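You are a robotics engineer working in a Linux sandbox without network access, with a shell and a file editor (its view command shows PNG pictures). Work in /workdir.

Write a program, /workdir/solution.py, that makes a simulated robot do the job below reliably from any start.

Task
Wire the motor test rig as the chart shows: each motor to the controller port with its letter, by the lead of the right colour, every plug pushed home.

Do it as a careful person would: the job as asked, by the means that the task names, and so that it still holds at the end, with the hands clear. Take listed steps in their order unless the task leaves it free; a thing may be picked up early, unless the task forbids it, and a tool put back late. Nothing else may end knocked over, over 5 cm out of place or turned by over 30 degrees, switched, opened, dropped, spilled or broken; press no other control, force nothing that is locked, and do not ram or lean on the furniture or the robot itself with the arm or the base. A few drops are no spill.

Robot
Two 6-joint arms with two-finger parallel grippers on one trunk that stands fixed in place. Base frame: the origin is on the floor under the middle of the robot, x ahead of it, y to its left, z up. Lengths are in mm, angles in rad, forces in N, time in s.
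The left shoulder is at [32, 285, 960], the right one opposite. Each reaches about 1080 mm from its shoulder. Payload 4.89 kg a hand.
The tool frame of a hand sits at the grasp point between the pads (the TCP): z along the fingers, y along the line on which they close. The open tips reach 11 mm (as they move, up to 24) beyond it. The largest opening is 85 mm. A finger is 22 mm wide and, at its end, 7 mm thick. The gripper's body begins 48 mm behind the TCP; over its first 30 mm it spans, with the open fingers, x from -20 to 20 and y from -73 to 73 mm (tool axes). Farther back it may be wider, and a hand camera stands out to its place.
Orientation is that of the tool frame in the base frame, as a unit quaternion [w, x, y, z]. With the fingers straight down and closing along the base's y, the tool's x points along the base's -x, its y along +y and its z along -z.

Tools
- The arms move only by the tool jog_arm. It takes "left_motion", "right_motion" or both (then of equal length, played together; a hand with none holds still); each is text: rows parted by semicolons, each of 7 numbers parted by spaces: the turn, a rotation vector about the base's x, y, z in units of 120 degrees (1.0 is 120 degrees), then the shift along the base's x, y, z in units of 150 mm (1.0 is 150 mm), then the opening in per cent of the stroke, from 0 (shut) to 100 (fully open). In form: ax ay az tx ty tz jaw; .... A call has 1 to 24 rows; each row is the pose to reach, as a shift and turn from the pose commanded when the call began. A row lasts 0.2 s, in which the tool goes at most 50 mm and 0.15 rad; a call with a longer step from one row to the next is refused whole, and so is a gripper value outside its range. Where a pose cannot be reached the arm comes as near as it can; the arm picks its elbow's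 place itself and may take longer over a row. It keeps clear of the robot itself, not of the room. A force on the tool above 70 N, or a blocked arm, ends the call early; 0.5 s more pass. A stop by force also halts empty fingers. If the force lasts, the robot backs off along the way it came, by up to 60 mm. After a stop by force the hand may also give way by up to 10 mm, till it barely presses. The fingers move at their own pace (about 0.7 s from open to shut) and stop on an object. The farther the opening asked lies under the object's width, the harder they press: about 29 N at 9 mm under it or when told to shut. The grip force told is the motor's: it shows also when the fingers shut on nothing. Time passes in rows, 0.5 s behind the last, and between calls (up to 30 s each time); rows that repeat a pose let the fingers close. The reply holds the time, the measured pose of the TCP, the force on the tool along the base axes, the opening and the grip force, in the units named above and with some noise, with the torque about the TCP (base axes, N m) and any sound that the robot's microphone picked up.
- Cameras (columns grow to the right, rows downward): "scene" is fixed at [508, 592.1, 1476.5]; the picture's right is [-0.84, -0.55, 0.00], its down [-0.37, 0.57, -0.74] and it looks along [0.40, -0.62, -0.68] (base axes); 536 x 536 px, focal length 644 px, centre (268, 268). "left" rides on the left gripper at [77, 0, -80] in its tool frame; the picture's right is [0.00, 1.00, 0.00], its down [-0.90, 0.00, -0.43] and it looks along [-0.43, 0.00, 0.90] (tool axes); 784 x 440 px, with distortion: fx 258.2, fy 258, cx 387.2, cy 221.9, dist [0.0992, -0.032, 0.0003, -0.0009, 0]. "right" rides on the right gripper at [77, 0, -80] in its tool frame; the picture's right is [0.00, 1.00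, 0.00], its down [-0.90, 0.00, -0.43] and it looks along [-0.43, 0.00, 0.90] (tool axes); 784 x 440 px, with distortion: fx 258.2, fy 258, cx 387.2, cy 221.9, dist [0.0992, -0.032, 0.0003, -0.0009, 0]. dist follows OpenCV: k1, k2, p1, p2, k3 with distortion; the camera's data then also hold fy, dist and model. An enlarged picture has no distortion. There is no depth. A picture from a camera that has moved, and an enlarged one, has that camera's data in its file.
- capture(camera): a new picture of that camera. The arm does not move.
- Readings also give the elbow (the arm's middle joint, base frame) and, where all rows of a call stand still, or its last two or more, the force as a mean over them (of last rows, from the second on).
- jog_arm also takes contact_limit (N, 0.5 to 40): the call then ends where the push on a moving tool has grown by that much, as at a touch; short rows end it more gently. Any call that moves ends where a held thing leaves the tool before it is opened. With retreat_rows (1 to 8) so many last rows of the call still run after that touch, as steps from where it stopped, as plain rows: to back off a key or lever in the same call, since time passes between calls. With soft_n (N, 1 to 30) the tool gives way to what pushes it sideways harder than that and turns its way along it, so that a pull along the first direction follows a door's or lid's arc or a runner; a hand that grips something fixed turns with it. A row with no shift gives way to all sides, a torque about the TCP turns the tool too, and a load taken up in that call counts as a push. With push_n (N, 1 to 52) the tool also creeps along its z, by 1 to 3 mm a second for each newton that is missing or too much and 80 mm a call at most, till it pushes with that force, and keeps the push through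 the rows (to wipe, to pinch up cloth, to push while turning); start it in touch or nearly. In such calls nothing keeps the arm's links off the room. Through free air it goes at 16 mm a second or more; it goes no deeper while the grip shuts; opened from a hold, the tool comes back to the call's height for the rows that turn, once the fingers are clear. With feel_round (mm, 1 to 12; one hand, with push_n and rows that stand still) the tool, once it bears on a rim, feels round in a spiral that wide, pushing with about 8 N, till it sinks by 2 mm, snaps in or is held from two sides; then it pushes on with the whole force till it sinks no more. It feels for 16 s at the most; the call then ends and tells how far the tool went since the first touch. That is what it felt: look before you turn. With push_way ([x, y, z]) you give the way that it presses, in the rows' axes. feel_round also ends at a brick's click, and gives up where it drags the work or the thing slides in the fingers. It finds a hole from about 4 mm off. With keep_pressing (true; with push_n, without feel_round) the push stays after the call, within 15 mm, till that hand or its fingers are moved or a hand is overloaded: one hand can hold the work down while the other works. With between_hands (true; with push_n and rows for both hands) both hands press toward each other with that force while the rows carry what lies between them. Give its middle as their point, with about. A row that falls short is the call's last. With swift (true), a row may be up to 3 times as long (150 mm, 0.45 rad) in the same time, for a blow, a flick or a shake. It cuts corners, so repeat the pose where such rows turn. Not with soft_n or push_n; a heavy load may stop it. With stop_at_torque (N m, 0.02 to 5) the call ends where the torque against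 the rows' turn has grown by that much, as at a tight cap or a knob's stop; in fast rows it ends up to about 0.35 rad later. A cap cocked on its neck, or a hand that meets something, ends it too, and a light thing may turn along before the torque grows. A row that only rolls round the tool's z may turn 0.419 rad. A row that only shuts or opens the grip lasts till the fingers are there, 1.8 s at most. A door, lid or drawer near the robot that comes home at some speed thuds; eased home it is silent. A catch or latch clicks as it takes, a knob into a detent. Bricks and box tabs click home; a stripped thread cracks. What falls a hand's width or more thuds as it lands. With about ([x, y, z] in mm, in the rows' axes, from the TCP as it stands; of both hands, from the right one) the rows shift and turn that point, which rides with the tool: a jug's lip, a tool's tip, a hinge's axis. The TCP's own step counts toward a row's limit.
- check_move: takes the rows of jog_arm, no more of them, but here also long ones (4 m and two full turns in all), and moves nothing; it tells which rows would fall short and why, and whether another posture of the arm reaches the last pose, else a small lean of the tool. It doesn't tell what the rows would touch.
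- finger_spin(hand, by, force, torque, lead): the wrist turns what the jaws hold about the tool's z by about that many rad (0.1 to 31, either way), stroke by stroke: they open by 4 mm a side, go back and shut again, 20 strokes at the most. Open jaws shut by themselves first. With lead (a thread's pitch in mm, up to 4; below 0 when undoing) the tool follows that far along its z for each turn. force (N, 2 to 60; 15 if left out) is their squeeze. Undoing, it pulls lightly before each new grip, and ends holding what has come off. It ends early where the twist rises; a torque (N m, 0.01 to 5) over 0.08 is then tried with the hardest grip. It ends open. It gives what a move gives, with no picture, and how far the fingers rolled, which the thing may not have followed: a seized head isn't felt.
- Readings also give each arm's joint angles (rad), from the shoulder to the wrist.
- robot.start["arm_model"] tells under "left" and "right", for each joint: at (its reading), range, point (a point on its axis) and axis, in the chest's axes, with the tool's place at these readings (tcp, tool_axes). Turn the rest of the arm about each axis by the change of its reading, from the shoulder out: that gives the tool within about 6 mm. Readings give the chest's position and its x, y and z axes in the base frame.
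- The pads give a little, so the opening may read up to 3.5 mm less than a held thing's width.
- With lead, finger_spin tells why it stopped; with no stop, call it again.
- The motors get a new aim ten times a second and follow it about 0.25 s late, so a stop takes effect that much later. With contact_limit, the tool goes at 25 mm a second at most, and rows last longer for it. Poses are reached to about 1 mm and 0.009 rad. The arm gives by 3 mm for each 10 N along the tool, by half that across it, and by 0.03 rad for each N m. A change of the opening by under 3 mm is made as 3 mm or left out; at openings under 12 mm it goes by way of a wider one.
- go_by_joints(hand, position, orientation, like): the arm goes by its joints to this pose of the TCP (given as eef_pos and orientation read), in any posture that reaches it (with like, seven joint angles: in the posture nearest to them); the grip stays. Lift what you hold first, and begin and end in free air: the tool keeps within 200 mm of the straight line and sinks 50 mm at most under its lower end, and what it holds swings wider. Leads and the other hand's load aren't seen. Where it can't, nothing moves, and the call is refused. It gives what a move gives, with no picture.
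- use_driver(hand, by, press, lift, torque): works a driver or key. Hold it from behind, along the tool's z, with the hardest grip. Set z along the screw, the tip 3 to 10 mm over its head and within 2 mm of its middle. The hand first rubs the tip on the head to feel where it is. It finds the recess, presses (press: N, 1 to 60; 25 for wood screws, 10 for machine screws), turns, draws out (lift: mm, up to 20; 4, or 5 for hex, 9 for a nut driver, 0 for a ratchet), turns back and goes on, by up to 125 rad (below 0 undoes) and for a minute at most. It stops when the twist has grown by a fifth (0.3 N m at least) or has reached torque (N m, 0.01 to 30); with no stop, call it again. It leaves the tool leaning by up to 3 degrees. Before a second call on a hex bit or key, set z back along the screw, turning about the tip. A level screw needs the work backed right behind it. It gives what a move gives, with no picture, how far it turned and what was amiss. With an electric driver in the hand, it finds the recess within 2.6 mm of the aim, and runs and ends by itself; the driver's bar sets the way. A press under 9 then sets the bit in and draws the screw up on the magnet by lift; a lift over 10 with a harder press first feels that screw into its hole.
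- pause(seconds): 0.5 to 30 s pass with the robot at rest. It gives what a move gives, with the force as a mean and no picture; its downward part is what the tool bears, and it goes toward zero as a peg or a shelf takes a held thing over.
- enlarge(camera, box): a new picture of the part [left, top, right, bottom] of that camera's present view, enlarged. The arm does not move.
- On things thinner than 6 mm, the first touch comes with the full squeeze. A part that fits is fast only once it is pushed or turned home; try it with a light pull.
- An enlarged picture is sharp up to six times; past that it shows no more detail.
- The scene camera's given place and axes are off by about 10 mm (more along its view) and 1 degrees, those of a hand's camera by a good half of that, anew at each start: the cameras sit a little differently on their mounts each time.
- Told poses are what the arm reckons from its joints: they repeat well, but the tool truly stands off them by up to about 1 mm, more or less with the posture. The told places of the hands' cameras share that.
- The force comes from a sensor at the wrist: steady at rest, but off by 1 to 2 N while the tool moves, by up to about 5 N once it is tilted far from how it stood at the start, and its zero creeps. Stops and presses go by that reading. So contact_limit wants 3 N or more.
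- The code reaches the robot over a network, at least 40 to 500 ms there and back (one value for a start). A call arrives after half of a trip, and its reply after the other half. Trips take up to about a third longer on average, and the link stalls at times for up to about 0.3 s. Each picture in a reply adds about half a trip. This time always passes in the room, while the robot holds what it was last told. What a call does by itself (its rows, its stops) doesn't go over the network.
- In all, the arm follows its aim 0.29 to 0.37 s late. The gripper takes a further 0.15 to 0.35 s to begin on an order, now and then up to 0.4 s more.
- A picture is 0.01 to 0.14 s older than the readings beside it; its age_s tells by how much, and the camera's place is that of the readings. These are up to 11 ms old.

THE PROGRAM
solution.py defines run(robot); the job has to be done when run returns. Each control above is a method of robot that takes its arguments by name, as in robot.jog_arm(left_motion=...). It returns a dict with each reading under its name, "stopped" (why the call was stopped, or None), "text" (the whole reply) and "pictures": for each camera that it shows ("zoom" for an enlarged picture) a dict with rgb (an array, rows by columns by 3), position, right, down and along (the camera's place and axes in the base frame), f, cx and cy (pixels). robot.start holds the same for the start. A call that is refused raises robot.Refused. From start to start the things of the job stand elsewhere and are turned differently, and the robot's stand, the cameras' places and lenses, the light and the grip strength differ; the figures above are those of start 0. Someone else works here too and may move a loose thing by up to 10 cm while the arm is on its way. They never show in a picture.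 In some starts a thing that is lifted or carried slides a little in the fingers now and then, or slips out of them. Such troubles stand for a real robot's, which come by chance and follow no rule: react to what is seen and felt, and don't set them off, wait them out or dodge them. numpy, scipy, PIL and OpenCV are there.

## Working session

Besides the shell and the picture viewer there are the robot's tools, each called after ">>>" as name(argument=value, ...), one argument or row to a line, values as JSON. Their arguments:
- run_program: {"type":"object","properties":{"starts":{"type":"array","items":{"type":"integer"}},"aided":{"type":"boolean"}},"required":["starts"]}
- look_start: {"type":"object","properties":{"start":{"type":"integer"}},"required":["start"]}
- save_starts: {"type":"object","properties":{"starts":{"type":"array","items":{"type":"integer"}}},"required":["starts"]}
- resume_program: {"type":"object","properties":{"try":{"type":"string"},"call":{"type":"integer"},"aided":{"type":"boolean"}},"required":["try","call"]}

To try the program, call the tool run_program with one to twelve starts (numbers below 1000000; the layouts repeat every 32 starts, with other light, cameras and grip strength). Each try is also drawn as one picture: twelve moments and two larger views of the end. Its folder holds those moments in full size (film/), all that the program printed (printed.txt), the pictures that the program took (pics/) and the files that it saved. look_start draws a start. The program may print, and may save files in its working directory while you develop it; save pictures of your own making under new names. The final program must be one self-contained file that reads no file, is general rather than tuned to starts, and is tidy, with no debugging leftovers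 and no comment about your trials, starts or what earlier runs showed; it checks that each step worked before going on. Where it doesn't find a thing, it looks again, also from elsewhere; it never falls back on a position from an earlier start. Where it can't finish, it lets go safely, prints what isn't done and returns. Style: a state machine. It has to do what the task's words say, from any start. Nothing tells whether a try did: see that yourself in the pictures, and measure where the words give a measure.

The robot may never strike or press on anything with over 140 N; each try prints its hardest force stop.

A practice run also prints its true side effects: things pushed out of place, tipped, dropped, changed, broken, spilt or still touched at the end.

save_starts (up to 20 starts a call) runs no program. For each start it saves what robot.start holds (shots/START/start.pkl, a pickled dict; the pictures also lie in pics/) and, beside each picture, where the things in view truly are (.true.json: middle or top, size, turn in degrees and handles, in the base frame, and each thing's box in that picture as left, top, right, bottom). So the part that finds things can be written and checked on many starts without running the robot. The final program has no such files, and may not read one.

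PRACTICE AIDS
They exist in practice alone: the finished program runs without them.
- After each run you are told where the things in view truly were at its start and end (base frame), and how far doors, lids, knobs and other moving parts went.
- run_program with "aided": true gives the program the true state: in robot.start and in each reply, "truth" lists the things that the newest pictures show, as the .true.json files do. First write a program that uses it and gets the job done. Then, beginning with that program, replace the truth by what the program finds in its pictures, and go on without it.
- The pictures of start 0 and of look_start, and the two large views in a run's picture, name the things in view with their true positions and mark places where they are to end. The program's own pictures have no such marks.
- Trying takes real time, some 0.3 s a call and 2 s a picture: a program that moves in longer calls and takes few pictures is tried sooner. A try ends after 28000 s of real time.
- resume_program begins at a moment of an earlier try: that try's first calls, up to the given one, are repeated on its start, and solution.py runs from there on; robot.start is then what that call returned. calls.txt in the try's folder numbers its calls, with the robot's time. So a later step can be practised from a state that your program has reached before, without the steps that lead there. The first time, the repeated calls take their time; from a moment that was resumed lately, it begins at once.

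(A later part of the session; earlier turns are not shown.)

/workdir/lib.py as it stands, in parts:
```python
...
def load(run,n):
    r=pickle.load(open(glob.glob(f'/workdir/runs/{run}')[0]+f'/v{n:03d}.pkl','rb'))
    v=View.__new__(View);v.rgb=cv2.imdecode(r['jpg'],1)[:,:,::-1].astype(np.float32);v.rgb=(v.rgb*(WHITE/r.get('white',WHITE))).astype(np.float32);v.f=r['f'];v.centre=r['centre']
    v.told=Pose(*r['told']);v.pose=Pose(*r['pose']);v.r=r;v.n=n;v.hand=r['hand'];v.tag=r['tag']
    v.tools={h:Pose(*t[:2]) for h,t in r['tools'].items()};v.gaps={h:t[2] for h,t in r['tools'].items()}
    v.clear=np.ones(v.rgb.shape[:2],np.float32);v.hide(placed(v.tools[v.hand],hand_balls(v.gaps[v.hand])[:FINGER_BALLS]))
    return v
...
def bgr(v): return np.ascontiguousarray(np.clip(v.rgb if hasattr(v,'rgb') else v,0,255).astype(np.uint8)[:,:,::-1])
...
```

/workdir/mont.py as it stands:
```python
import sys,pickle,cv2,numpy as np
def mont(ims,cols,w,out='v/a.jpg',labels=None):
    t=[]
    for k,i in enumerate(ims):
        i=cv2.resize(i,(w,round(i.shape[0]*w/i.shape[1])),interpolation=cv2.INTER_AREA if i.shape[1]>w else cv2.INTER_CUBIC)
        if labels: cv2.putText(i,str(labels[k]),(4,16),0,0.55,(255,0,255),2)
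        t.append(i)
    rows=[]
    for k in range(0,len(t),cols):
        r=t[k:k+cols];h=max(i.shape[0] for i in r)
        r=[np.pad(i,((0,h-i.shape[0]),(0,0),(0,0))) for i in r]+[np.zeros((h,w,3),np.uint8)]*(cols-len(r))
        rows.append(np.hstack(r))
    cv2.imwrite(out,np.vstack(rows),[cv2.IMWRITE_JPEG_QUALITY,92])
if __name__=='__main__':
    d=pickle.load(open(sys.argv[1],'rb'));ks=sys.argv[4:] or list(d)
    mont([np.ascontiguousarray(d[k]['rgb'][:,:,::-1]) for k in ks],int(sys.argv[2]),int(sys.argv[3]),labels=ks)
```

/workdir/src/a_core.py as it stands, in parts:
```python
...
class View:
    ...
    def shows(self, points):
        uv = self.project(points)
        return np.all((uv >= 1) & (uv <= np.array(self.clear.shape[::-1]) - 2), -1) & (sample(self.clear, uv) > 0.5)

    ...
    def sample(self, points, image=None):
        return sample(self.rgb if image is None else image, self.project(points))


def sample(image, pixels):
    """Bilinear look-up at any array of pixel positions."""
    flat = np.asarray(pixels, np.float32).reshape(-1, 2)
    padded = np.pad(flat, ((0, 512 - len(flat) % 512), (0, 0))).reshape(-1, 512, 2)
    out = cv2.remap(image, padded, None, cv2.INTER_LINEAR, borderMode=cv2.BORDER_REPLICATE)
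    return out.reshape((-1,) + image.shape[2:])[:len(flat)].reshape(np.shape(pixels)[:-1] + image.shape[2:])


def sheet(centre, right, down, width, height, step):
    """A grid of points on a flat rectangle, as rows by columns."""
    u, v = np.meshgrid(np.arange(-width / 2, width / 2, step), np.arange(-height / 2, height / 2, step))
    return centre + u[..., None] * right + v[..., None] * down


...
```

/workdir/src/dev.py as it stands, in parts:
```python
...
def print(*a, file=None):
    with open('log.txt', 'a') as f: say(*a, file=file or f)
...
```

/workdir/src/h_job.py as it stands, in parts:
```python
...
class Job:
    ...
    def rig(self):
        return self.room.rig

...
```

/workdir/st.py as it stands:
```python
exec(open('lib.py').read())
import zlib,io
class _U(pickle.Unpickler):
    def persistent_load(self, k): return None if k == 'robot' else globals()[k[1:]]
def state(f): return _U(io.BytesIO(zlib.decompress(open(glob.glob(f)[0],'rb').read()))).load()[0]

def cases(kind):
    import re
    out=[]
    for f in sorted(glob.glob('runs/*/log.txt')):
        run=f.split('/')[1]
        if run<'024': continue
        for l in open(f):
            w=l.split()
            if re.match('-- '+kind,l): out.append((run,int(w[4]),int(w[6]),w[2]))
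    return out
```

```bash
cd /workdir && grep -vE "aloft" runs/028_start27/log.txt | tail -22 | cut -c1-160; grep -E "^#(29[0-9]|30[0-9]) " runs/028_start27/moves.txt | cut -c1-220; echo; grep -vE "aloft" runs/028_start10/log.txt | tail -14 | cut -c1-160; grep -E "^#(26[0-9]|27[0-2]) " runs/028_start10/moves.txt | cut -c1-220
```

```text
lead 213 False
-- pick_cord yellow call 265 pic 79 t 627.8
touch 1.2133417135324862 lean 0.0 [ -86.74 -367.77    2.  ]
-- lift_lead yellow call 272 pic 80 t 640.0
-- unhook yellow call 273 pic 80 t 643.4
hooked 745 [-0.49  0.72] 288.0 75.0
hooked 214 [-0.11 -0.5 ] 212.0 75.0
-- lift_lead yellow call 289 pic 86 t 680.3
-- unhook yellow call 290 pic 86 t 683.6
hooked 696 [-0.54  0.77] 288.0 75.0
hooked 339 [-0.24 -0.34] 212.0 75.0
-- lift_lead yellow call 306 pic 92 t 720.1
SETBACK yellow ['lift_lead'] the yellow cord slipped from the fingers
-- recover yellow call 308 pic 92 t 723.7
-- choose_lead yellow call 311 pic 92 t 733.0
SETBACK yellow ['choose_lead', 'find_lead'] could not find the yellow lead
-- recover yellow call 328 pic 100 t 760.6
-- choose_lead yellow call 330 pic 100 t 766.7
SETBACK yellow ['choose_lead', 'find_lead'] could not find the yellow lead
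-- recover yellow call 347 pic 108 t 794.4
-- choose_lead yellow call 349 pic 108 t 800.4
SETBACK yellow ['choose_lead', 'find_lead'] could not find the yellow lead
#290 683.6 rt1753 go<move<travel<lift_lead right 9 [ 797.8  -80.  1099.2] [ 797.3  -79.5 1099.4] F [-0.4  0.5 -0.1] gap 2.1   
#291 686.9 rt1761 go<move<travel<look_from left 12 [ 649.   -11.1 1058.2] [ 649.9  -10.9 1058.4] F [ 1.3  2.2 -1.4] gap 59.7   
#293 690.7 rt1771 go<move<travel<look_from left 12 [ 755.9  116.2 1058.2] [ 756.8  115.9 1058.2] F [-1.   1.4 -0.4] gap 59.7   
#295 694.6 rt1783 go<move<travel<unhook left 11 [ 582.8  400.  1039.2] [ 583.2  400.3 1039.1] F [ 0.9  1.5 -1.3] gap 59.7   
#296 697.9 rt1791 go<move<unhook<steps right 12 [ 861.  -170.  1024.2] [ 860.3 -169.6 1023.9] F [-0.3  0.5  0.2] gap 1.1   
#297 701.6 rt1801 go<move<travel<look_from left 14 [ 819.1   26.2 1058.2] [ 819.5   26.  1057.4] F [-1.3  2.  -1. ] gap 59.7   
#299 705.5 rt1812 go<move<travel<look_from left 12 [ 712.2 -101.2 1058.2] [ 712.8 -101.3 1058.2] F [ 1.6  2.4 -1.4] gap 59.7   
#301 709.6 rt1824 go<move<travel<unhook left 13 [ 582.8  400.  1039.2] [ 583.3  399.8 1038.5] F [ 0.4  1.  -1.6] gap 59.7   
#302 712.9 rt1832 go<move<unhook<steps right 12 [925.  -80.6 949.2] [924.  -80.1 949.2] F [ 0.1 -0.1  0.7] gap 1.1   
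#303 716.4 rt1843 go<move<travel<look_from left 13 [ 747.8   -6.7 1032.9] [ 748.8   -7.2 1032.6] F [ 1.4  2.4 -2. ] gap 59.7   
#305 720.1 rt1854 go<move<travel<look_from left 12 [ 883.1  115.6 1058.2] [ 884.   115.8 1057.5] F [-1.   1.3 -0.6] gap 59.7   
#307 723.7 rt1865 go<move<travel<lift_lead right 10 [ 797.8  -80.  1099.2] [ 797.1  -79.4 1098.8] F [ 0.6  0.2 -0.1] gap 0.8   

SETBACK yellow ['unhook'] another lead hangs on the yellow one
-- recover yellow call 241 pic 71 t 470.8
-- lift_lead yellow call 242 pic 71 t 472.0
-- unhook yellow call 243 pic 71 t 475.1
hooked 914 [-0.41 -0.36] 288.0 75.0
hooked 5101 [0.21 0.02] 212.0 75.0
hooked 1214 [-0.51 -0.15] 136.0 75.0
hooked 708 [ 0.41 -0.01] 64.0 9.0
SETBACK yellow ['unhook'] another lead hangs on the yellow one
-- recover yellow call 268 pic 79 t 526.3
SETBACK yellow ['recover', 'withdraw', 'travel', 'move', 'go'] a move ended early: stopped in row 12 (right hand): the held thing left the tool; the commanded p
-- recover yellow call 271 pic 79 t 530.5
-- choose_lead yellow call 273 pic 79 t 533.9
SETBACK yellow ['choose_lead', 'find_lead'] could not find the yellow lead
#260 511.0 rt1339 go<move<travel<unhook left 11 [ 549.4  400.  1037.2] [ 549.4  400.4 1036.5] F [-1.2 -0.5  0.2] gap 60.0   
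#261 514.1 rt1349 go<move<unhook<steps right 12 [842.7  16.1 872.2] [842.4  16.4 872. ] F [-1.9 -0.6 -0.1] gap 0.8   
#262 517.5 rt1360 go<move<travel<look_from left 13 [ 800.9  212.4 1056.2] [ 801.2  212.6 1055.9] F [-0.7 -0.3 -1. ] gap 60.0   
#264 520.4 rt1372 go<move<travel<look_from left 10 [ 703.6  118.4 1056.2] [ 703.8  119.1 1056.3] F [-1.3 -0.1 -0.8] gap 60.0   
#266 523.4 rt1383 go<move<travel<unhook left 9 [ 549.4  400.  1037.2] [ 549.6  400.3 1036.6] F [-1.1 -0.7  0.1] gap 60.0   
#267 526.3 rt1394 go<move<unhook<steps right 11 [732.8  19.3 863.2] [732.8  19.4 863.3] F [-2.  -0.2  0. ] gap 0.4   
#270 530.5 rt1413 go<move<travel<withdraw right 17 [ 549.4 -300.  1037.2] [ 612.  -191.1  978. ] F [-2.1 -0.5  0. ] gap 0.0  stopped in row 12 (right hand): the held thing left the tool; the commanded pose is now the mea
```

```bash
cd /workdir && grep -vE "aloft" runs/028_start9/log.txt | cut -c1-160 | sed -n 5,110p
```

```text
-- choose_lead None call 25 pic 12 t 51.1
lead 264 False
-- pick_cord green call 27 pic 13 t 54.3
touch 1.9264603083997827 lean 0.0 [ -19.59 -295.1     2.  ]
-- lift_lead green call 34 pic 14 t 67.2
-- unhook green call 35 pic 14 t 71.0
hooked 1530 [-1.11 -0.5 ] 287.9999999999999 75.0
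hooked 4241 [-0.29  0.49] 212.0 75.0
-- lift_lead green call 51 pic 20 t 108.6
-- unhook green call 52 pic 20 t 112.5
hooked 1712 [-1.17 -0.42] 287.9999999999999 75.0
hooked 4093 [-0.27  0.47] 212.0 75.0
-- lift_lead green call 69 pic 26 t 151.4
-- unhook green call 70 pic 26 t 155.3
hooked 1763 [-1.15 -0.4 ] 287.9999999999999 75.0
hooked 4146 [-0.27  0.46] 212.0 75.0
-- lift_lead green call 87 pic 32 t 194.2
-- unhook green call 88 pic 32 t 198.1
hooked 1657 [-1.17 -0.47] 287.9999999999999 75.0
hooked 4348 [-0.32  0.49] 212.0 75.0
-- take_first green call 105 pic 38 t 237.1
plug fit 1.2464712651936525 (array([0.62, 0.69]), array([ 0.19,  0.32,  0.03, -0.33]))
plug p=[-29.49  31.36   3.95] tilt=22.7 nose=[-0.36  0.13 -0.92] wide_az=-106.9
SETBACK green ['take_first', 'take_hanging', 'first_of'] the arms have no pose for this step
-- recover green call 111 pic 40 t 244.2
-- lift_lead green call 113 pic 40 t 251.3
-- unhook green call 114 pic 40 t 254.5
hooked 1552 [-1.21 -0.51] 287.9999999999999 75.0
hooked 4069 [-0.33  0.5 ] 212.0 75.0
-- take_first green call 130 pic 46 t 292.0
plug fit 1.2236575187211063 (array([0.58, 0.67]), array([-0.01,  0.24,  0.11, -0.19]))
plug p=[-37.27  36.84   3.57] tilt=31.8 nose=[-0.46  0.25 -0.85] wide_az=-117.8
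SETBACK green ['take_first', 'take_hanging', 'first_of'] the arms have no pose for this step
-- recover green call 135 pic 48 t 299.2
lay [ -64.58 -162.02  294.25] [ -35.16 -402.48   39.25] 102.304634
-- find_rig green call 142 pic 48 t 323.6
-- measure_rig green call 144 pic 49 t 326.1
-- clear_rig green call 160 pic 56 t 360.6
-- choose_lead green call 165 pic 58 t 371.7
lead 254 False
-- pick_cord green call 167 pic 59 t 374.9
touch 2.4403843698723904 lean 0.0 [ -34.66 -284.4     2.  ]
-- lift_lead green call 174 pic 60 t 387.3
-- unhook green call 175 pic 60 t 392.8
hooked 1587 [-1.17 -0.52] 283.9999999999999 75.0
hooked 3699 [-0.28  0.52] 212.0 75.0
hooked 1680 [-0.46  0.53] 136.0 75.0
-- take_first green call 197 pic 68 t 445.8
plug fit 0.0 None
plug fit 0.0 None
plug fit 0.5911577537840595 (array([0.43, 0.27]), array([-0.08,  0.23,  0.1 , -0.17]))
plug fit 0.665804873520399 (array([0.29, 0.47]), array([-0.11,  0.53, -0.08, -0.76]))
plug fit 0.0 None
plug fit 0.649221219175919 (array([0.52, 0.3 ]), array([ 0.01,  0.11,  0.07, -0.09]))
plug fit 0.4281519215308045 (array([0.3 , 0.31]), array([ 0.07, -0.42, -0.37,  0.6 ]))
SETBACK green ['take_first', 'take_hanging', 'sight_plug'] could not find the green plug
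-- recover green call 209 pic 73 t 464.8
-- lift_lead green call 211 pic 73 t 472.2
-- unhook green call 212 pic 73 t 476.4
hooked 1598 [-1.11 -0.43] 287.9999999999999 75.0
hooked 3840 [-0.32  0.49] 212.0 75.0
hooked 1577 [0.03 0.27] 136.0 75.0
-- take_first green call 234 pic 81 t 530.2
plug fit 0.0 None
plug fit 0.0 None
plug fit 0.77312266917728 (array([0.27, 0.75]), array([-0.26, -0.33,  0.26,  0.37]))
plug fit 0.0 None
plug fit 0.0 None
plug fit 0.0 None
plug fit 0.0 None
SETBACK green ['take_first', 'take_hanging', 'sight_plug'] could not find the green plug
-- recover green call 245 pic 86 t 548.8
-- find_rig green call 248 pic 86 t 560.1
-- measure_rig green call 250 pic 87 t 562.5
-- clear_rig green call 266 pic 94 t 596.7
-- choose_lead green call 271 pic 96 t 607.7
SETBACK green ['choose_lead', 'find_lead'] could not find the green lead
-- recover green call 288 pic 104 t 636.0
-- find_rig green call 290 pic 104 t 642.1
-- measure_rig green call 292 pic 105 t 644.5
-- clear_rig green call 308 pic 112 t 678.3
-- choose_lead green call 313 pic 114 t 689.4
SETBACK green ['choose_lead', 'find_lead'] could not find the green lead
```

```bash
cd /workdir && cat > k18.py <<'EOF'
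import re,glob
for f in sorted(glob.glob('runs/02[5-8]*/moves.txt')):
    seq=None
    for l in open(f):
        m=re.match(r'#(\d+) ([\d.]+) rt\d+ (\S+) (left|right) .* gap ([\d.]+)',l)
        if not m: continue
        n,t,who,h,g=m.groups();t=float(t);g=float(g)
        if who.startswith(('jaws<grip_cord','jaws<pick_cord')) and g<6: 
            if seq: print(f[5:16],' '.join(seq))
            seq=[f'#{n} {g}'];t0=t;hand=h
        elif seq and h==hand:
            if g>6: print(f[5:16],' '.join(seq)[:150]);seq=None
            else: seq.append(f'{t-t0:.0f}s:{g}'+('!' if 'left the tool' in l else ''))
    if seq: print(f[5:16],' '.join(seq)[:150])
EOF
python3 k18.py
```

```text
025_start18 #29 3.0 2s:3.0 6s:3.0 29s:2.2 32s:2.2
025_start18 #109 3.0 2s:3.0 6s:3.0 28s:2.2 31s:2.2
025_start18 #189 3.0 2s:3.0 6s:3.0 30s:3.0 32s:3.0
025_start18 #268 3.0 2s:3.0 6s:3.0 29s:3.0 32s:3.0
025_start19 #31 3.2 2s:3.2 6s:3.2 28s:3.2 31s:3.2
025_start19 #112 2.4 2s:2.4 6s:2.4 28s:2.4 31s:2.4
025_start27 #31 2.9 2s:2.9 6s:2.9 28s:2.5 30s:2.5
025_start29 #29 3.1 2s:3.1 5s:3.1 24s:3.1 26s:3.1
025_start29 #110 2.7 2s:2.7 5s:2.7 24s:2.3 26s:2.3
025_start29 #189 2.7 2s:2.7 5s:2.7 24s:2.3 26s:2.3
025_start29 #268 3.1 2s:3.1 6s:3.1 25s:3.1 27s:3.1
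025_start4/ #29 3.0 2s:3.0 6s:3.0 28s:3.0 31s:3.0
025_start4/ #107 2.7 2s:2.7 6s:2.7 28s:2.3 31s:2.3
025_start6/ #29 2.7 2s:2.7 6s:2.7 30s:2.7 33s:2.7
025_start6/ #109 3.1 2s:3.1 7s:3.1 31s:3.1 34s:3.1
025_start6/ #188 2.7 2s:2.7 7s:2.7 31s:2.7 34s:2.7
025_start6/ #267 3.1 2s:3.1 6s:3.1 31s:3.1 34s:3.1
025_start6/ #349 2.7 2s:2.7 6s:2.7 30s:2.7 33s:2.7
026_start0/ #31 3.1 2s:3.1 3s:3.1 5s:3.1 7s:3.1 8s:3.1 9s:3.1 10s:3.1 11s:3.1 13s:3.1 14s:3.1 15s:3.1 16s:3.1 18s:3.1 19s:3.1
026_start1/ #29 3.2 2s:3.2 4s:3.2 6s:3.2 9s:3.2 11s:3.2 13s:3.2 16s:3.2 18s:3.2 19s:3.2 21s:3.2 23s:3.2 25s:3.2 26s:3.2 28s:3.2
026_start14 #29 3.3 2s:3.3 4s:3.3 5s:3.3 8s:3.3 10s:3.3 11s:3.3 13s:3.3 15s:3.3 17s:3.3 19s:3.3 21s:3.3 22s:2.7 23s:2.7 25s:2.7
026_start15 #29 2.7 2s:2.7 3s:2.7 5s:2.7 7s:2.3 8s:2.3 10s:2.3 12s:2.3 13s:2.3 15s:2.3 16s:2.3 18s:2.3 20s:1.9 21s:1.9 22s:1.9
026_start5/ #29 2.4 2s:2.4 3s:2.4 5s:2.4 6s:2.4 8s:2.4 10s:2.4 11s:2.4 13s:2.4 14s:2.4 15s:2.4 17s:2.4 18s:2.4 19s:2.4 21s:2.4
026_start8/ #29 3.1 2s:3.1 3s:3.1 5s:3.1 6s:3.1 8s:3.1 10s:3.1 11s:3.1 13s:3.1 15s:3.1 16s:2.8 17s:2.8 19s:2.8 20s:2.8 21s:2.8
027_start10 #35 3.2 2s:3.2 5s:3.2 17s:3.2 20s:3.2
027_start10 #55 2.8 2s:2.8 5s:2.8 16s:2.8 20s:2.8
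027_start10 #78 2.8 2s:2.8 6s:2.8 18s:2.8 21s:2.8
027_start10 #97 3.2 2s:3.2 6s:3.2 17s:3.2 20s:3.2
027_start11 #33 3.1 2s:3.1 5s:3.1
027_start12 #35 2.8 2s:2.8 5s:2.8 16s:2.8 20s:2.8
027_start15 #33 2.7 13s:2.7 17s:2.3 23s:2.3
027_start15 #74 3.0 2s:3.0 5s:3.0 17s:3.0 21s:3.0
027_start20 #33 2.9 2s:2.9 6s:2.9
027_start28 #32 3.2 10s:3.2 15s:3.2 20s:3.2
027_start28 #75 3.2 2s:3.2 6s:2.8 18s:2.8 21s:2.8
027_start28 #94 3.2 2s:3.2 6s:3.2 17s:3.2 21s:3.2
027_start28 #113 2.8 2s:2.8 6s:2.8 17s:2.8 21s:2.8
027_start28 #132 3.2 2s:3.2 6s:3.2 18s:3.2 21s:3.2
027_start3/ #35 3.5 2s:3.5 6s:3.2 20s:3.2 23s:3.2
027_start7/ #32 2.8 12s:2.8 17s:2.8 23s:2.8
027_start7/ #73 3.2 2s:3.2 7s:3.2
027_start8/ #32 3.1 11s:3.1 16s:3.1 21s:3.1
027_start8/ #73 2.8 2s:2.8 6s:2.8 17s:2.4 20s:2.4
027_start8/ #92 2.8 2s:2.8 5s:2.8 16s:2.4 20s:2.1
027_start8/ #111 3.1 2s:3.1 7s:3.1 18s:3.1 21s:3.1
027_start8/ #130 3.1 2s:3.1 6s:3.1 17s:3.1 20s:3.1
027_start9/ #33 3.2 2s:3.2 6s:3.2
028_start0/ #32 3.1 10s:3.1 15s:2.9 20s:2.9
028_start0/ #70 2.9 10s:2.9 14s:2.9 19s:2.9
028_start0/ #108 2.9 2s:2.9 6s:2.9 34s:2.9 38s:2.9
028_start0/ #181 2.9 2s:2.9 6s:2.9 19s:2.9 32s:2.9 45s:2.4 58s:2.4 62s:2.4 76s:2.4 89s:2.4 102s:1.9 115s:1.9 120s:1.6 123s:1.2 129s:1.2
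028_start0/ #252 3.1 2s:3.1 7s:3.1 20s:3.1 33s:3.1 47s:3.1 59s:3.1 64s:3.1 77s:3.1 90s:3.1 103s:3.1 116s:3.1 122s:3.1 127s:3.1
028_start0/ #322 3.1 2s:3.1 7s:3.1 21s:3.1 34s:3.1 47s:3.1 59s:3.1 64s:3.1 78s:3.1 90s:3.1 104s:3.1 117s:3.1
028_start10 #33 3.2 2s:3.2 5s:3.2 19s:3.2 32s:3.2 44s:3.2 56s:3.2 61s:3.2 74s:3.2 87s:3.2 100s:3.2 112s:3.2 117s:3.2 123s:3.2
028_start10 #125 3.2 2s:3.2 7s:3.2 20s:3.2 33s:3.2 42s:3.2 67s:3.2 70s:3.2
028_start10 #214 2.8 2s:2.8 5s:2.8 18s:2.8 32s:2.4 44s:1.6 56s:1.6 61s:1.6 74s:1.2 87s:1.2 100s:0.8 112s:0.4 116s:0.0! 120s:0.0
028_start18 #33 3.0 2s:3.0 6s:2.2 21s:2.2 36s:2.2 48s:2.2 64s:1.9 79s:1.5 91s:1.5 108s:1.5 122s:1.5 134s:1.5 151s:1.5 166s:1.5 187s:1.5 208s:1.5 212s:1.5
028_start19 #35 3.2 2s:3.2 6s:3.2 21s:3.2 35s:3.2 50s:3.2 69s:3.2 84s:3.2 98s:3.2 113s:3.2 135s:3.2 140s:3.2
028_start19 #127 3.2 2s:3.2 6s:3.2 21s:3.2 36s:3.2 51s:2.7 66s:2.7 71s:2.7 86s:2.7 101s:2.7 115s:2.7 137s:2.7 141s:2.7 146s:2.7
028_start19 #220 3.2 2s:3.2 6s:3.2 21s:3.2 35s:3.2 50s:2.7 85s:2.7 100s:2.7 114s:2.4 129s:2.4
028_start20 #33 2.3 2s:2.3 6s:2.3 20s:2.3 34s:2.3 46s:2.3 59s:2.3 64s:2.3 78s:2.3 92s:2.3 102s:2.3 119s:2.3 133s:2.3 146s:2.3 165s:2.3 170s:2.3
028_start20 #142 2.3 11s:2.3 15s:2.3 21s:2.3
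028_start20 #180 2.9 2s:2.9 7s:2.9 33s:2.9 35s:2.9
028_start20 #265 2.0 2s:2.0 5s:2.0 19s:2.0 33s:2.0 44s:2.0 59s:2.0 72s:2.0 83s:2.0 99s:2.0 113s:2.0 127s:2.0 147s:2.0 161s:2.0 174s:2.0 188s:2.0 217s:2.0 221s:2.0
028_start20 #381 3.6 2s:3.2 5s:3.2 19s:3.2 33s:3.2 58s:3.2 72s:3.2 85s:3.2
028_start27 #33 2.5 2s:2.5 6s:2.5 20s:2.1 35s:2.1 50s:2.1 64s:2.1 70s:2.1 84s:2.1 99s:2.1 110s:2.1 126s:2.1 141s:2.1 151s:2.1 169s:2.1 184s:2.5 198s:2.1 209s:2.1 
028_start27 #188 2.5 2s:2.5 6s:2.5 11s:2.5 25s:2.5 62s:2.5
028_start27 #271 3.2 2s:3.2 5s:2.9 20s:2.5 35s:2.5 45s:2.1 60s:1.1 75s:1.1 86s:0.8 95s:0.4
028_start28 #32 3.2 10s:3.2 14s:3.2 19s:3.2
028_start28 #71 3.2 2s:3.2 6s:3.2 20s:3.2 33s:3.2 46s:3.2 58s:3.2 63s:3.2 77s:3.2 90s:3.2 104s:3.2 116s:3.2 122s:3.2 127s:3.2
028_start28 #162 3.2 2s:3.2 7s:3.2 21s:3.2 34s:3.2 47s:3.2 60s:3.2 65s:3.2 79s:3.2 92s:3.2 105s:2.8 118s:2.8 124s:2.8 129s:2.8
028_start28 #253 3.2 2s:3.2 7s:3.2 20s:3.2 34s:3.2 47s:3.2 60s:3.2 65s:3.2 78s:3.2 92s:3.2 105s:3.2 118s:3.2
028_start3/ #35 3.2 2s:3.2 6s:3.2 21s:3.2 35s:3.2 50s:3.2 64s:3.2 70s:3.2 85s:3.2 100s:3.2 114s:3.2 128s:3.2 134s:3.2 139s:3.2 144s:3.2
028_start3/ #128 3.5 2s:3.5 6s:3.5 22s:3.5 36s:3.5 51s:3.5 65s:3.5 70s:3.5 100s:3.5 102s:3.5
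028_start4/ #33 3.0 2s:3.0 6s:3.0 34s:3.0 37s:3.0
028_start4/ #146 2.7 2s:2.7 6s:2.7 9s:2.7 24s:2.7 39s:2.7 54s:2.7 69s:2.7 74s:2.7 89s:2.7 104s:2.7 119s:2.7 134s:2.7 139s:2.7 143s:2.7 148s:2.7
028_start4/ #239 3.0 2s:3.0 6s:3.0 20s:3.0 35s:3.0 50s:3.0 64s:3.0
028_start5/ #32 2.7 12s:2.7 17s:2.7 22s:2.7
028_start5/ #71 2.4 2s:2.4 5s:2.4 18s:2.4 31s:2.4 40s:2.4 53s:2.4 66s:2.4 75s:2.4 88s:2.4 101s:2.4 110s:2.4 123s:2.4 136s:2.4 160s:2.4 163s:2.4
028_start5/ #206 3.1 2s:3.1 6s:3.1 19s:3.1 32s:3.1 45s:3.1 56s:3.1 62s:3.1 75s:3.1 88s:3.1 100s:3.1 112s:3.1 117s:3.1 121s:3.1 126s:3.1
028_start5/ #275 2.4 2s:2.4 7s:2.4 20s:2.4 33s:2.4 45s:2.4 57s:2.4 62s:2.4 75s:2.4 88s:2.4 100s:2.4 112s:2.4 118s:2.4 122s:2.4 127s:2.4
028_start5/ #344 2.4 2s:2.4 7s:2.4 20s:2.4 32s:2.4 45s:2.4 57s:2.4 62s:2.4 75s:2.4 88s:2.4 101s:2.4 113s:2.4
028_start8/ #32 3.1 11s:3.1 16s:3.1 21s:3.1
028_start8/ #71 2.8 2s:2.8 6s:2.8 19s:2.8 32s:2.8 43s:2.8 58s:2.8 71s:2.8 82s:2.8 96s:2.8 110s:2.8 124s:2.8 144s:2.8 157s:2.8 170s:2.8 200s:2.8
028_start8/ #222 2.8 2s:2.8 5s:2.8 18s:2.8 32s:2.8 42s:2.8 57s:2.8 70s:2.8 84s:2.8 104s:2.8 118s:2.8 131s:2.8 145s:2.8 165s:2.8 168s:2.8 174s:2.8
028_start8/ #313 3.1 2s:3.1 6s:3.1 9s:3.1 23s:3.1 36s:3.1 50s:2.8 85s:2.8 98s:2.8 112s:2.8 125s:2.8 164s:2.8 168s:2.8 173s:2.8
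028_start8/ #405 3.1 2s:3.1 6s:3.1 19s:3.1 32s:3.1 58s:3.1 61s:3.1
028_start9/ #33 3.2 2s:3.2 6s:3.2 21s:3.2 36s:3.2 47s:3.2 64s:3.2 78s:3.2 90s:3.2 106s:3.2 121s:3.2 133s:3.2 149s:3.2 164s:3.2 189s:3.2 204s:3.2 219s:2.8 246s:2.8
028_start9/ #173 2.8 2s:2.8 7s:2.8 22s:2.4 37s:2.4 53s:2.4 91s:2.0 106s:1.6 121s:1.2 137s:1.2 175s:0.8 204s:0.8 207s:0.8 211s:0.8
```

```bash
cd /workdir && for s in 3 9 10 20 0 5 8 28 4 19 27 18; do echo "== $s"; awk '/^-- pick_cord/{print; n=1; next} /^-- unhook/{if(n==1){p=1; print; n=0; next}} /^hooked|^-- /{p=0} p&&/aloft/{printf "%s |", $0} ' runs/028_start$s/log.txt | tr -s ' ' | sed 's/-- pick_cord[^-]*$//; s/aloft //g' | grep -v '^$' | cut -c1-170; echo; done
```

```text
== 3
-- unhook green call 37 pic 15 t 75.1
 yellow 272 5 1 1 | red 272 184 59 166 | white 272 1518 22 164 | blue 272 10 0 0 |
-- unhook green call 130 pic 43 t 289.7
 yellow 296 3 0 0 | red 296 4 0 0 | white 296 1382 22 131 | blue 296 1 0 0 |

== 9
-- unhook green call 35 pic 14 t 71.0
 yellow 256 6 1 1 | red 256 374 86 221 | white 256 1530 47 358 | blue 256 2 0 0 |
-- unhook green call 175 pic 60 t 392.8
 red 293 5 0 0 | white 293 1587 49 440 | blue 293 5 0 0 |

== 10
-- unhook green call 35 pic 14 t 60.7
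 yellow 321 4 0 0 | red 321 3 0 0 | white 321 940 19 103 | blue 321 3 0 1 |
-- unhook green call 127 pic 42 t 244.2
 yellow 295 4 0 0 | red 295 5 0 0 | white 295 1225 15 213 | blue 295 2 1 1 |
-- unhook yellow call 216 pic 63 t 419.6
 red 394 4 0 0 | white 394 1042 85 368 | blue 394 30 0 0 |

== 20
-- unhook green call 35 pic 14 t 64.8
 yellow 231 3 0 0 | red 231 3 0 0 | white 231 1143 161 537 | blue 231 385 144 324 |
-- unhook green call 182 pic 60 t 380.7
 yellow 271 1 0 0 | white 271 682 9 201 |
-- unhook yellow call 267 pic 79 t 543.8
 red 347 3 0 1 | white 347 718 60 415 |
-- unhook yellow call 383 pic 113 t 792.1
 red 388 2 0 1 | white 388 731 85 394 |

== 0
-- unhook green call 110 pic 38 t 221.7
 yellow 217 43 0 0 | red 217 92 0 0 | white 217 2317 8 477 | blue 217 13 0 0 |
-- unhook yellow call 183 pic 54 t 364.5
 red 399 79 0 1 | white 399 1939 489 1661 | blue 399 1 0 0 |
-- unhook yellow call 254 pic 73 t 515.1
 red 472 64 1 1 | white 472 2009 464 1667 |
-- unhook yellow call 324 pic 92 t 663.8
 red 429 368 95 332 | white 429 1857 384 1620 | blue 429 2 0 0 |

== 5
-- unhook green call 73 pic 26 t 138.5
 yellow 275 1 0 0 | red 275 7 0 0 | white 275 1397 37 475 |
-- unhook yellow call 208 pic 63 t 412.6
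 red 445 7 0 0 | white 445 1312 59 584 |
-- unhook yellow call 277 pic 81 t 557.1
 red 473 21 2 3 | white 473 1185 69 427 |
-- unhook yellow call 346 pic 99 t 701.9
 red 434 11 0 0 | white 434 1250 54 489 |

== 8
-- unhook green call 73 pic 26 t 141.9
 yellow 323 9 0 0 | red 323 67 0 0 | white 323 1518 36 352 |
-- unhook yellow call 224 pic 66 t 459.1
 red 424 56 0 3 | white 424 1205 135 627 |
-- unhook yellow call 316 pic 91 t 659.4
 red 409 60 1 1 | white 409 1413 132 643 |
-- unhook yellow call 407 pic 119 t 847.6
 red 411 54 0 0 | white 411 1554 146 821 |

== 28
-- unhook green call 73 pic 26 t 144.9
 yellow 337 8 0 0 | red 337 8 0 0 | white 337 1209 17 66 |
-- unhook green call 164 pic 54 t 334.4
 yellow 310 1 0 0 | red 310 122 0 0 | white 310 1248 70 294 | blue 310 1 0 0 |
-- unhook green call 255 pic 82 t 524.3
 yellow 231 3 2 2 | red 231 579 105 280 | white 231 1123 41 213 |

== 4
-- unhook green call 35 pic 14 t 70.1
 yellow 354 7 0 0 | red 354 1 0 0 | white 354 1398 6 436 | blue 354 2 0 0 |
-- unhook green call 149 pic 40 t 384.6
 yellow 301 3 0 0 | white 301 1238 213 565 | blue 301 4 0 0 |
-- unhook green call 241 pic 68 t 597.4
 yellow 342 8 0 0 | red 342 2 0 0 | white 342 1384 182 675 | blue 342 1 0 0 |

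== 19
-- unhook green call 37 pic 15 t 71.9
 yellow 340 2 0 0 | red 340 6 0 0 | white 340 1900 92 703 |
-- unhook green call 129 pic 43 t 278.9
 yellow 302 2 0 0 | red 302 6 0 0 | white 302 1731 139 772 |
-- unhook green call 222 pic 71 t 490.8
 yellow 334 4 0 0 | red 334 3 0 0 | white 334 1636 79 657 |

== 27
-- unhook green call 35 pic 14 t 67.3
 yellow 299 3 0 1 | white 299 677 180 277 |
-- unhook green call 191 pic 62 t 426.2
 yellow 228 4 0 0 | white 228 710 189 302 | blue 228 1 0 0 |
-- unhook yellow call 273 pic 80 t 643.4
 white 403 745 209 467 |

== 18
-- unhook green call 35 pic 14 t 71.5
 yellow 290 2 0 0 | red 290 29 0 0 | white 290 1545 120 650 |
```

```bash
cd /workdir && cat > k19.py <<'EOF'
exec(open('lib.py').read())
ims=[];lab=[]
for run,ns in (('028_start3',(13,14,15)),('028_start9',(12,14,15)),('028_start20',(12,14,15)),('028_start10',(13,14,15))):
    for n in ns:
        v=load(run,n);ims.append(bgr(v));lab.append(f'{run[4:]} {n} {v.tag}')
mont(ims,3,640,labels=lab)
EOF
grep -h "^-- \(pick\|unhook\|choose\)" runs/028_start{3,9,20,10}/log.txt | grep -E "call [23][0-9] "; python3 k19.py
```

```text
-- choose_lead None call 25 pic 12 t 52.2
-- pick_cord green call 29 pic 14 t 58.5
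-- unhook green call 37 pic 15 t 75.1
-- choose_lead None call 25 pic 12 t 51.1
-- pick_cord green call 27 pic 13 t 54.3
-- unhook green call 35 pic 14 t 71.0
-- choose_lead None call 25 pic 12 t 45.9
-- pick_cord green call 27 pic 13 t 48.6
-- unhook green call 35 pic 14 t 64.8
-- choose_lead None call 25 pic 12 t 43.4
-- pick_cord green call 27 pic 13 t 46.4
-- unhook green call 35 pic 14 t 60.7
```

View /workdir/v/a.jpg

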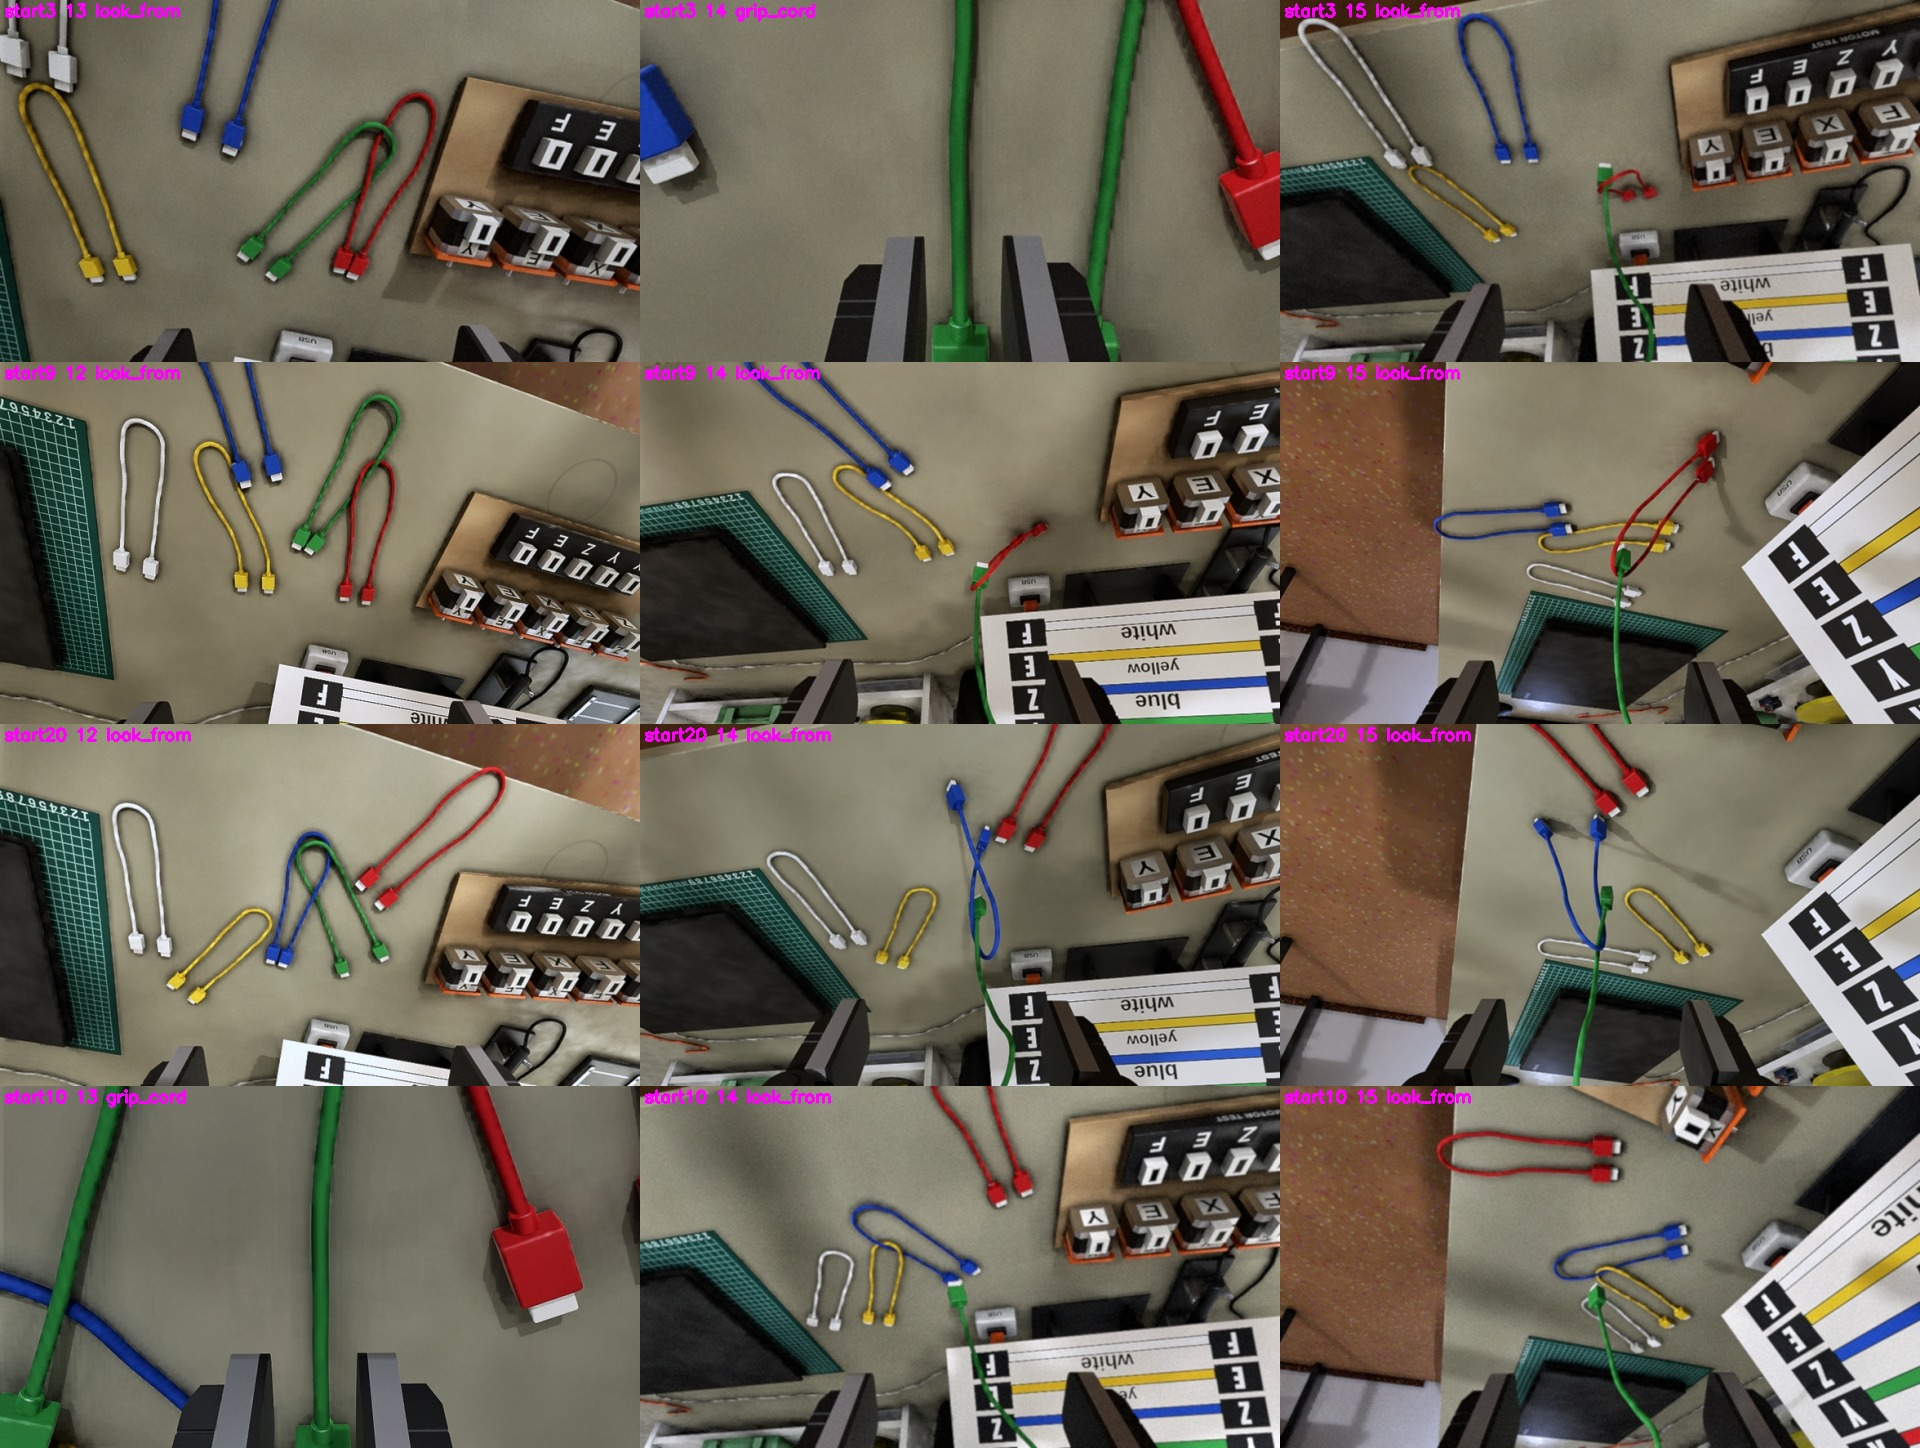

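```bash
cd /workdir && cat > k19.py <<'EOF'
exec(open('st.py').read())
ims=[];lab=[]
for s in (0,5,8,28):
    run=f'028_start{s}'
    L=open(f'runs/{run}/log.txt').read().split('\n')
    print(s,[l for l in L[:40] if l.startswith(('lay','touch','-- draw','-- pick','-- clear','-- choose'))][:9])
    i=[k for k,l in enumerate(L) if l.startswith('-- draw_out')][0]
    n0=int(L[i].split()[6]); n1=int([l for l in L if l.startswith('-- pick_cord')][0].split()[6])-1
    job=state(f'runs/{run}/state_*_pick_cord.bin')
    for n in (n0,n1):
        v=load(run,n); pts=sheet(job.rig.p+[60,-280,2],-Y,-X,720,520,1.0)
        im=bgr(v.sample(pts)*v.shows(pts)[...,None]); ims.append(im);lab.append(f'{s} {n}')
mont(ims,4,480,labels=lab)
EOF
python3 k19.py
```

```text
0 ['-- clear_rig None call 20 pic 10 t 35.5', '-- draw_out red call 24 pic 12 t 41.1', 'touch 1.6132270973174627 lean 10.000000000000012 [ 117.32 -166.48    2.  ]', 'lay [ -44.8  -210.62  295.13] [ -81.44 -450.08   40.13] 51.760757', '-- clear_rig red call 58 pic 22 t 113.8', '-- draw_out green call 62 pic 24 t 120.9', 'touch 1.7863619538908324 lean 0.0 [ 151.77 -183.19    2.  ]', 'lay [  78.54 -195.03  294.23] [ 127.13 -432.36   39.23] 55.91974', '-- clear_rig green call 95 pic 34 t 192.0']
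5 ['-- clear_rig None call 20 pic 10 t 33.9', '-- draw_out red call 24 pic 12 t 39.2', 'touch 1.7439401694306298 lean 10.000000000000012 [139.87 -94.68   2.  ]', 'lay [   4.02 -240.31  294.23] [  51.42 -477.88   39.23] 62.183052', '-- clear_rig red call 58 pic 22 t 112.0', '-- choose_lead red call 63 pic 24 t 121.4', '-- pick_cord green call 65 pic 25 t 124.1', 'touch 2.862832243145931 lean 19.999999999999993 [ 181.05 -193.08    2.  ]']
8 ['-- clear_rig None call 20 pic 10 t 34.2', '-- draw_out red call 24 pic 12 t 40.1', 'touch 0.8990120139546889 lean 0.0 [ 124.93 -149.31    2.  ]', 'lay [ -63.09 -214.3   294.25] [-118.01 -450.24   39.25] 6.5', '-- clear_rig red call 58 pic 22 t 113.6', '-- choose_lead red call 63 pic 24 t 123.8', '-- pick_cord green call 65 pic 25 t 126.8', 'touch 2.3055222158097877 lean 0.0 [  66.8  -214.81    2.  ]']
28 ['-- clear_rig None call 20 pic 10 t 36.2', '-- draw_out red call 24 pic 12 t 42.6', 'touch 1.745239460051721 lean 0.0 [ 107.05 -190.26    2.  ]', 'lay [  16.48 -298.32  294.23] [   9.71 -540.48   39.23] 57.351345', '-- clear_rig red call 58 pic 22 t 115.8', '-- choose_lead red call 63 pic 24 t 126.4', '-- pick_cord green call 65 pic 25 t 129.4', 'touch 1.6072142568780237 lean 0.0 [  42.51 -295.27    2.  ]']
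```

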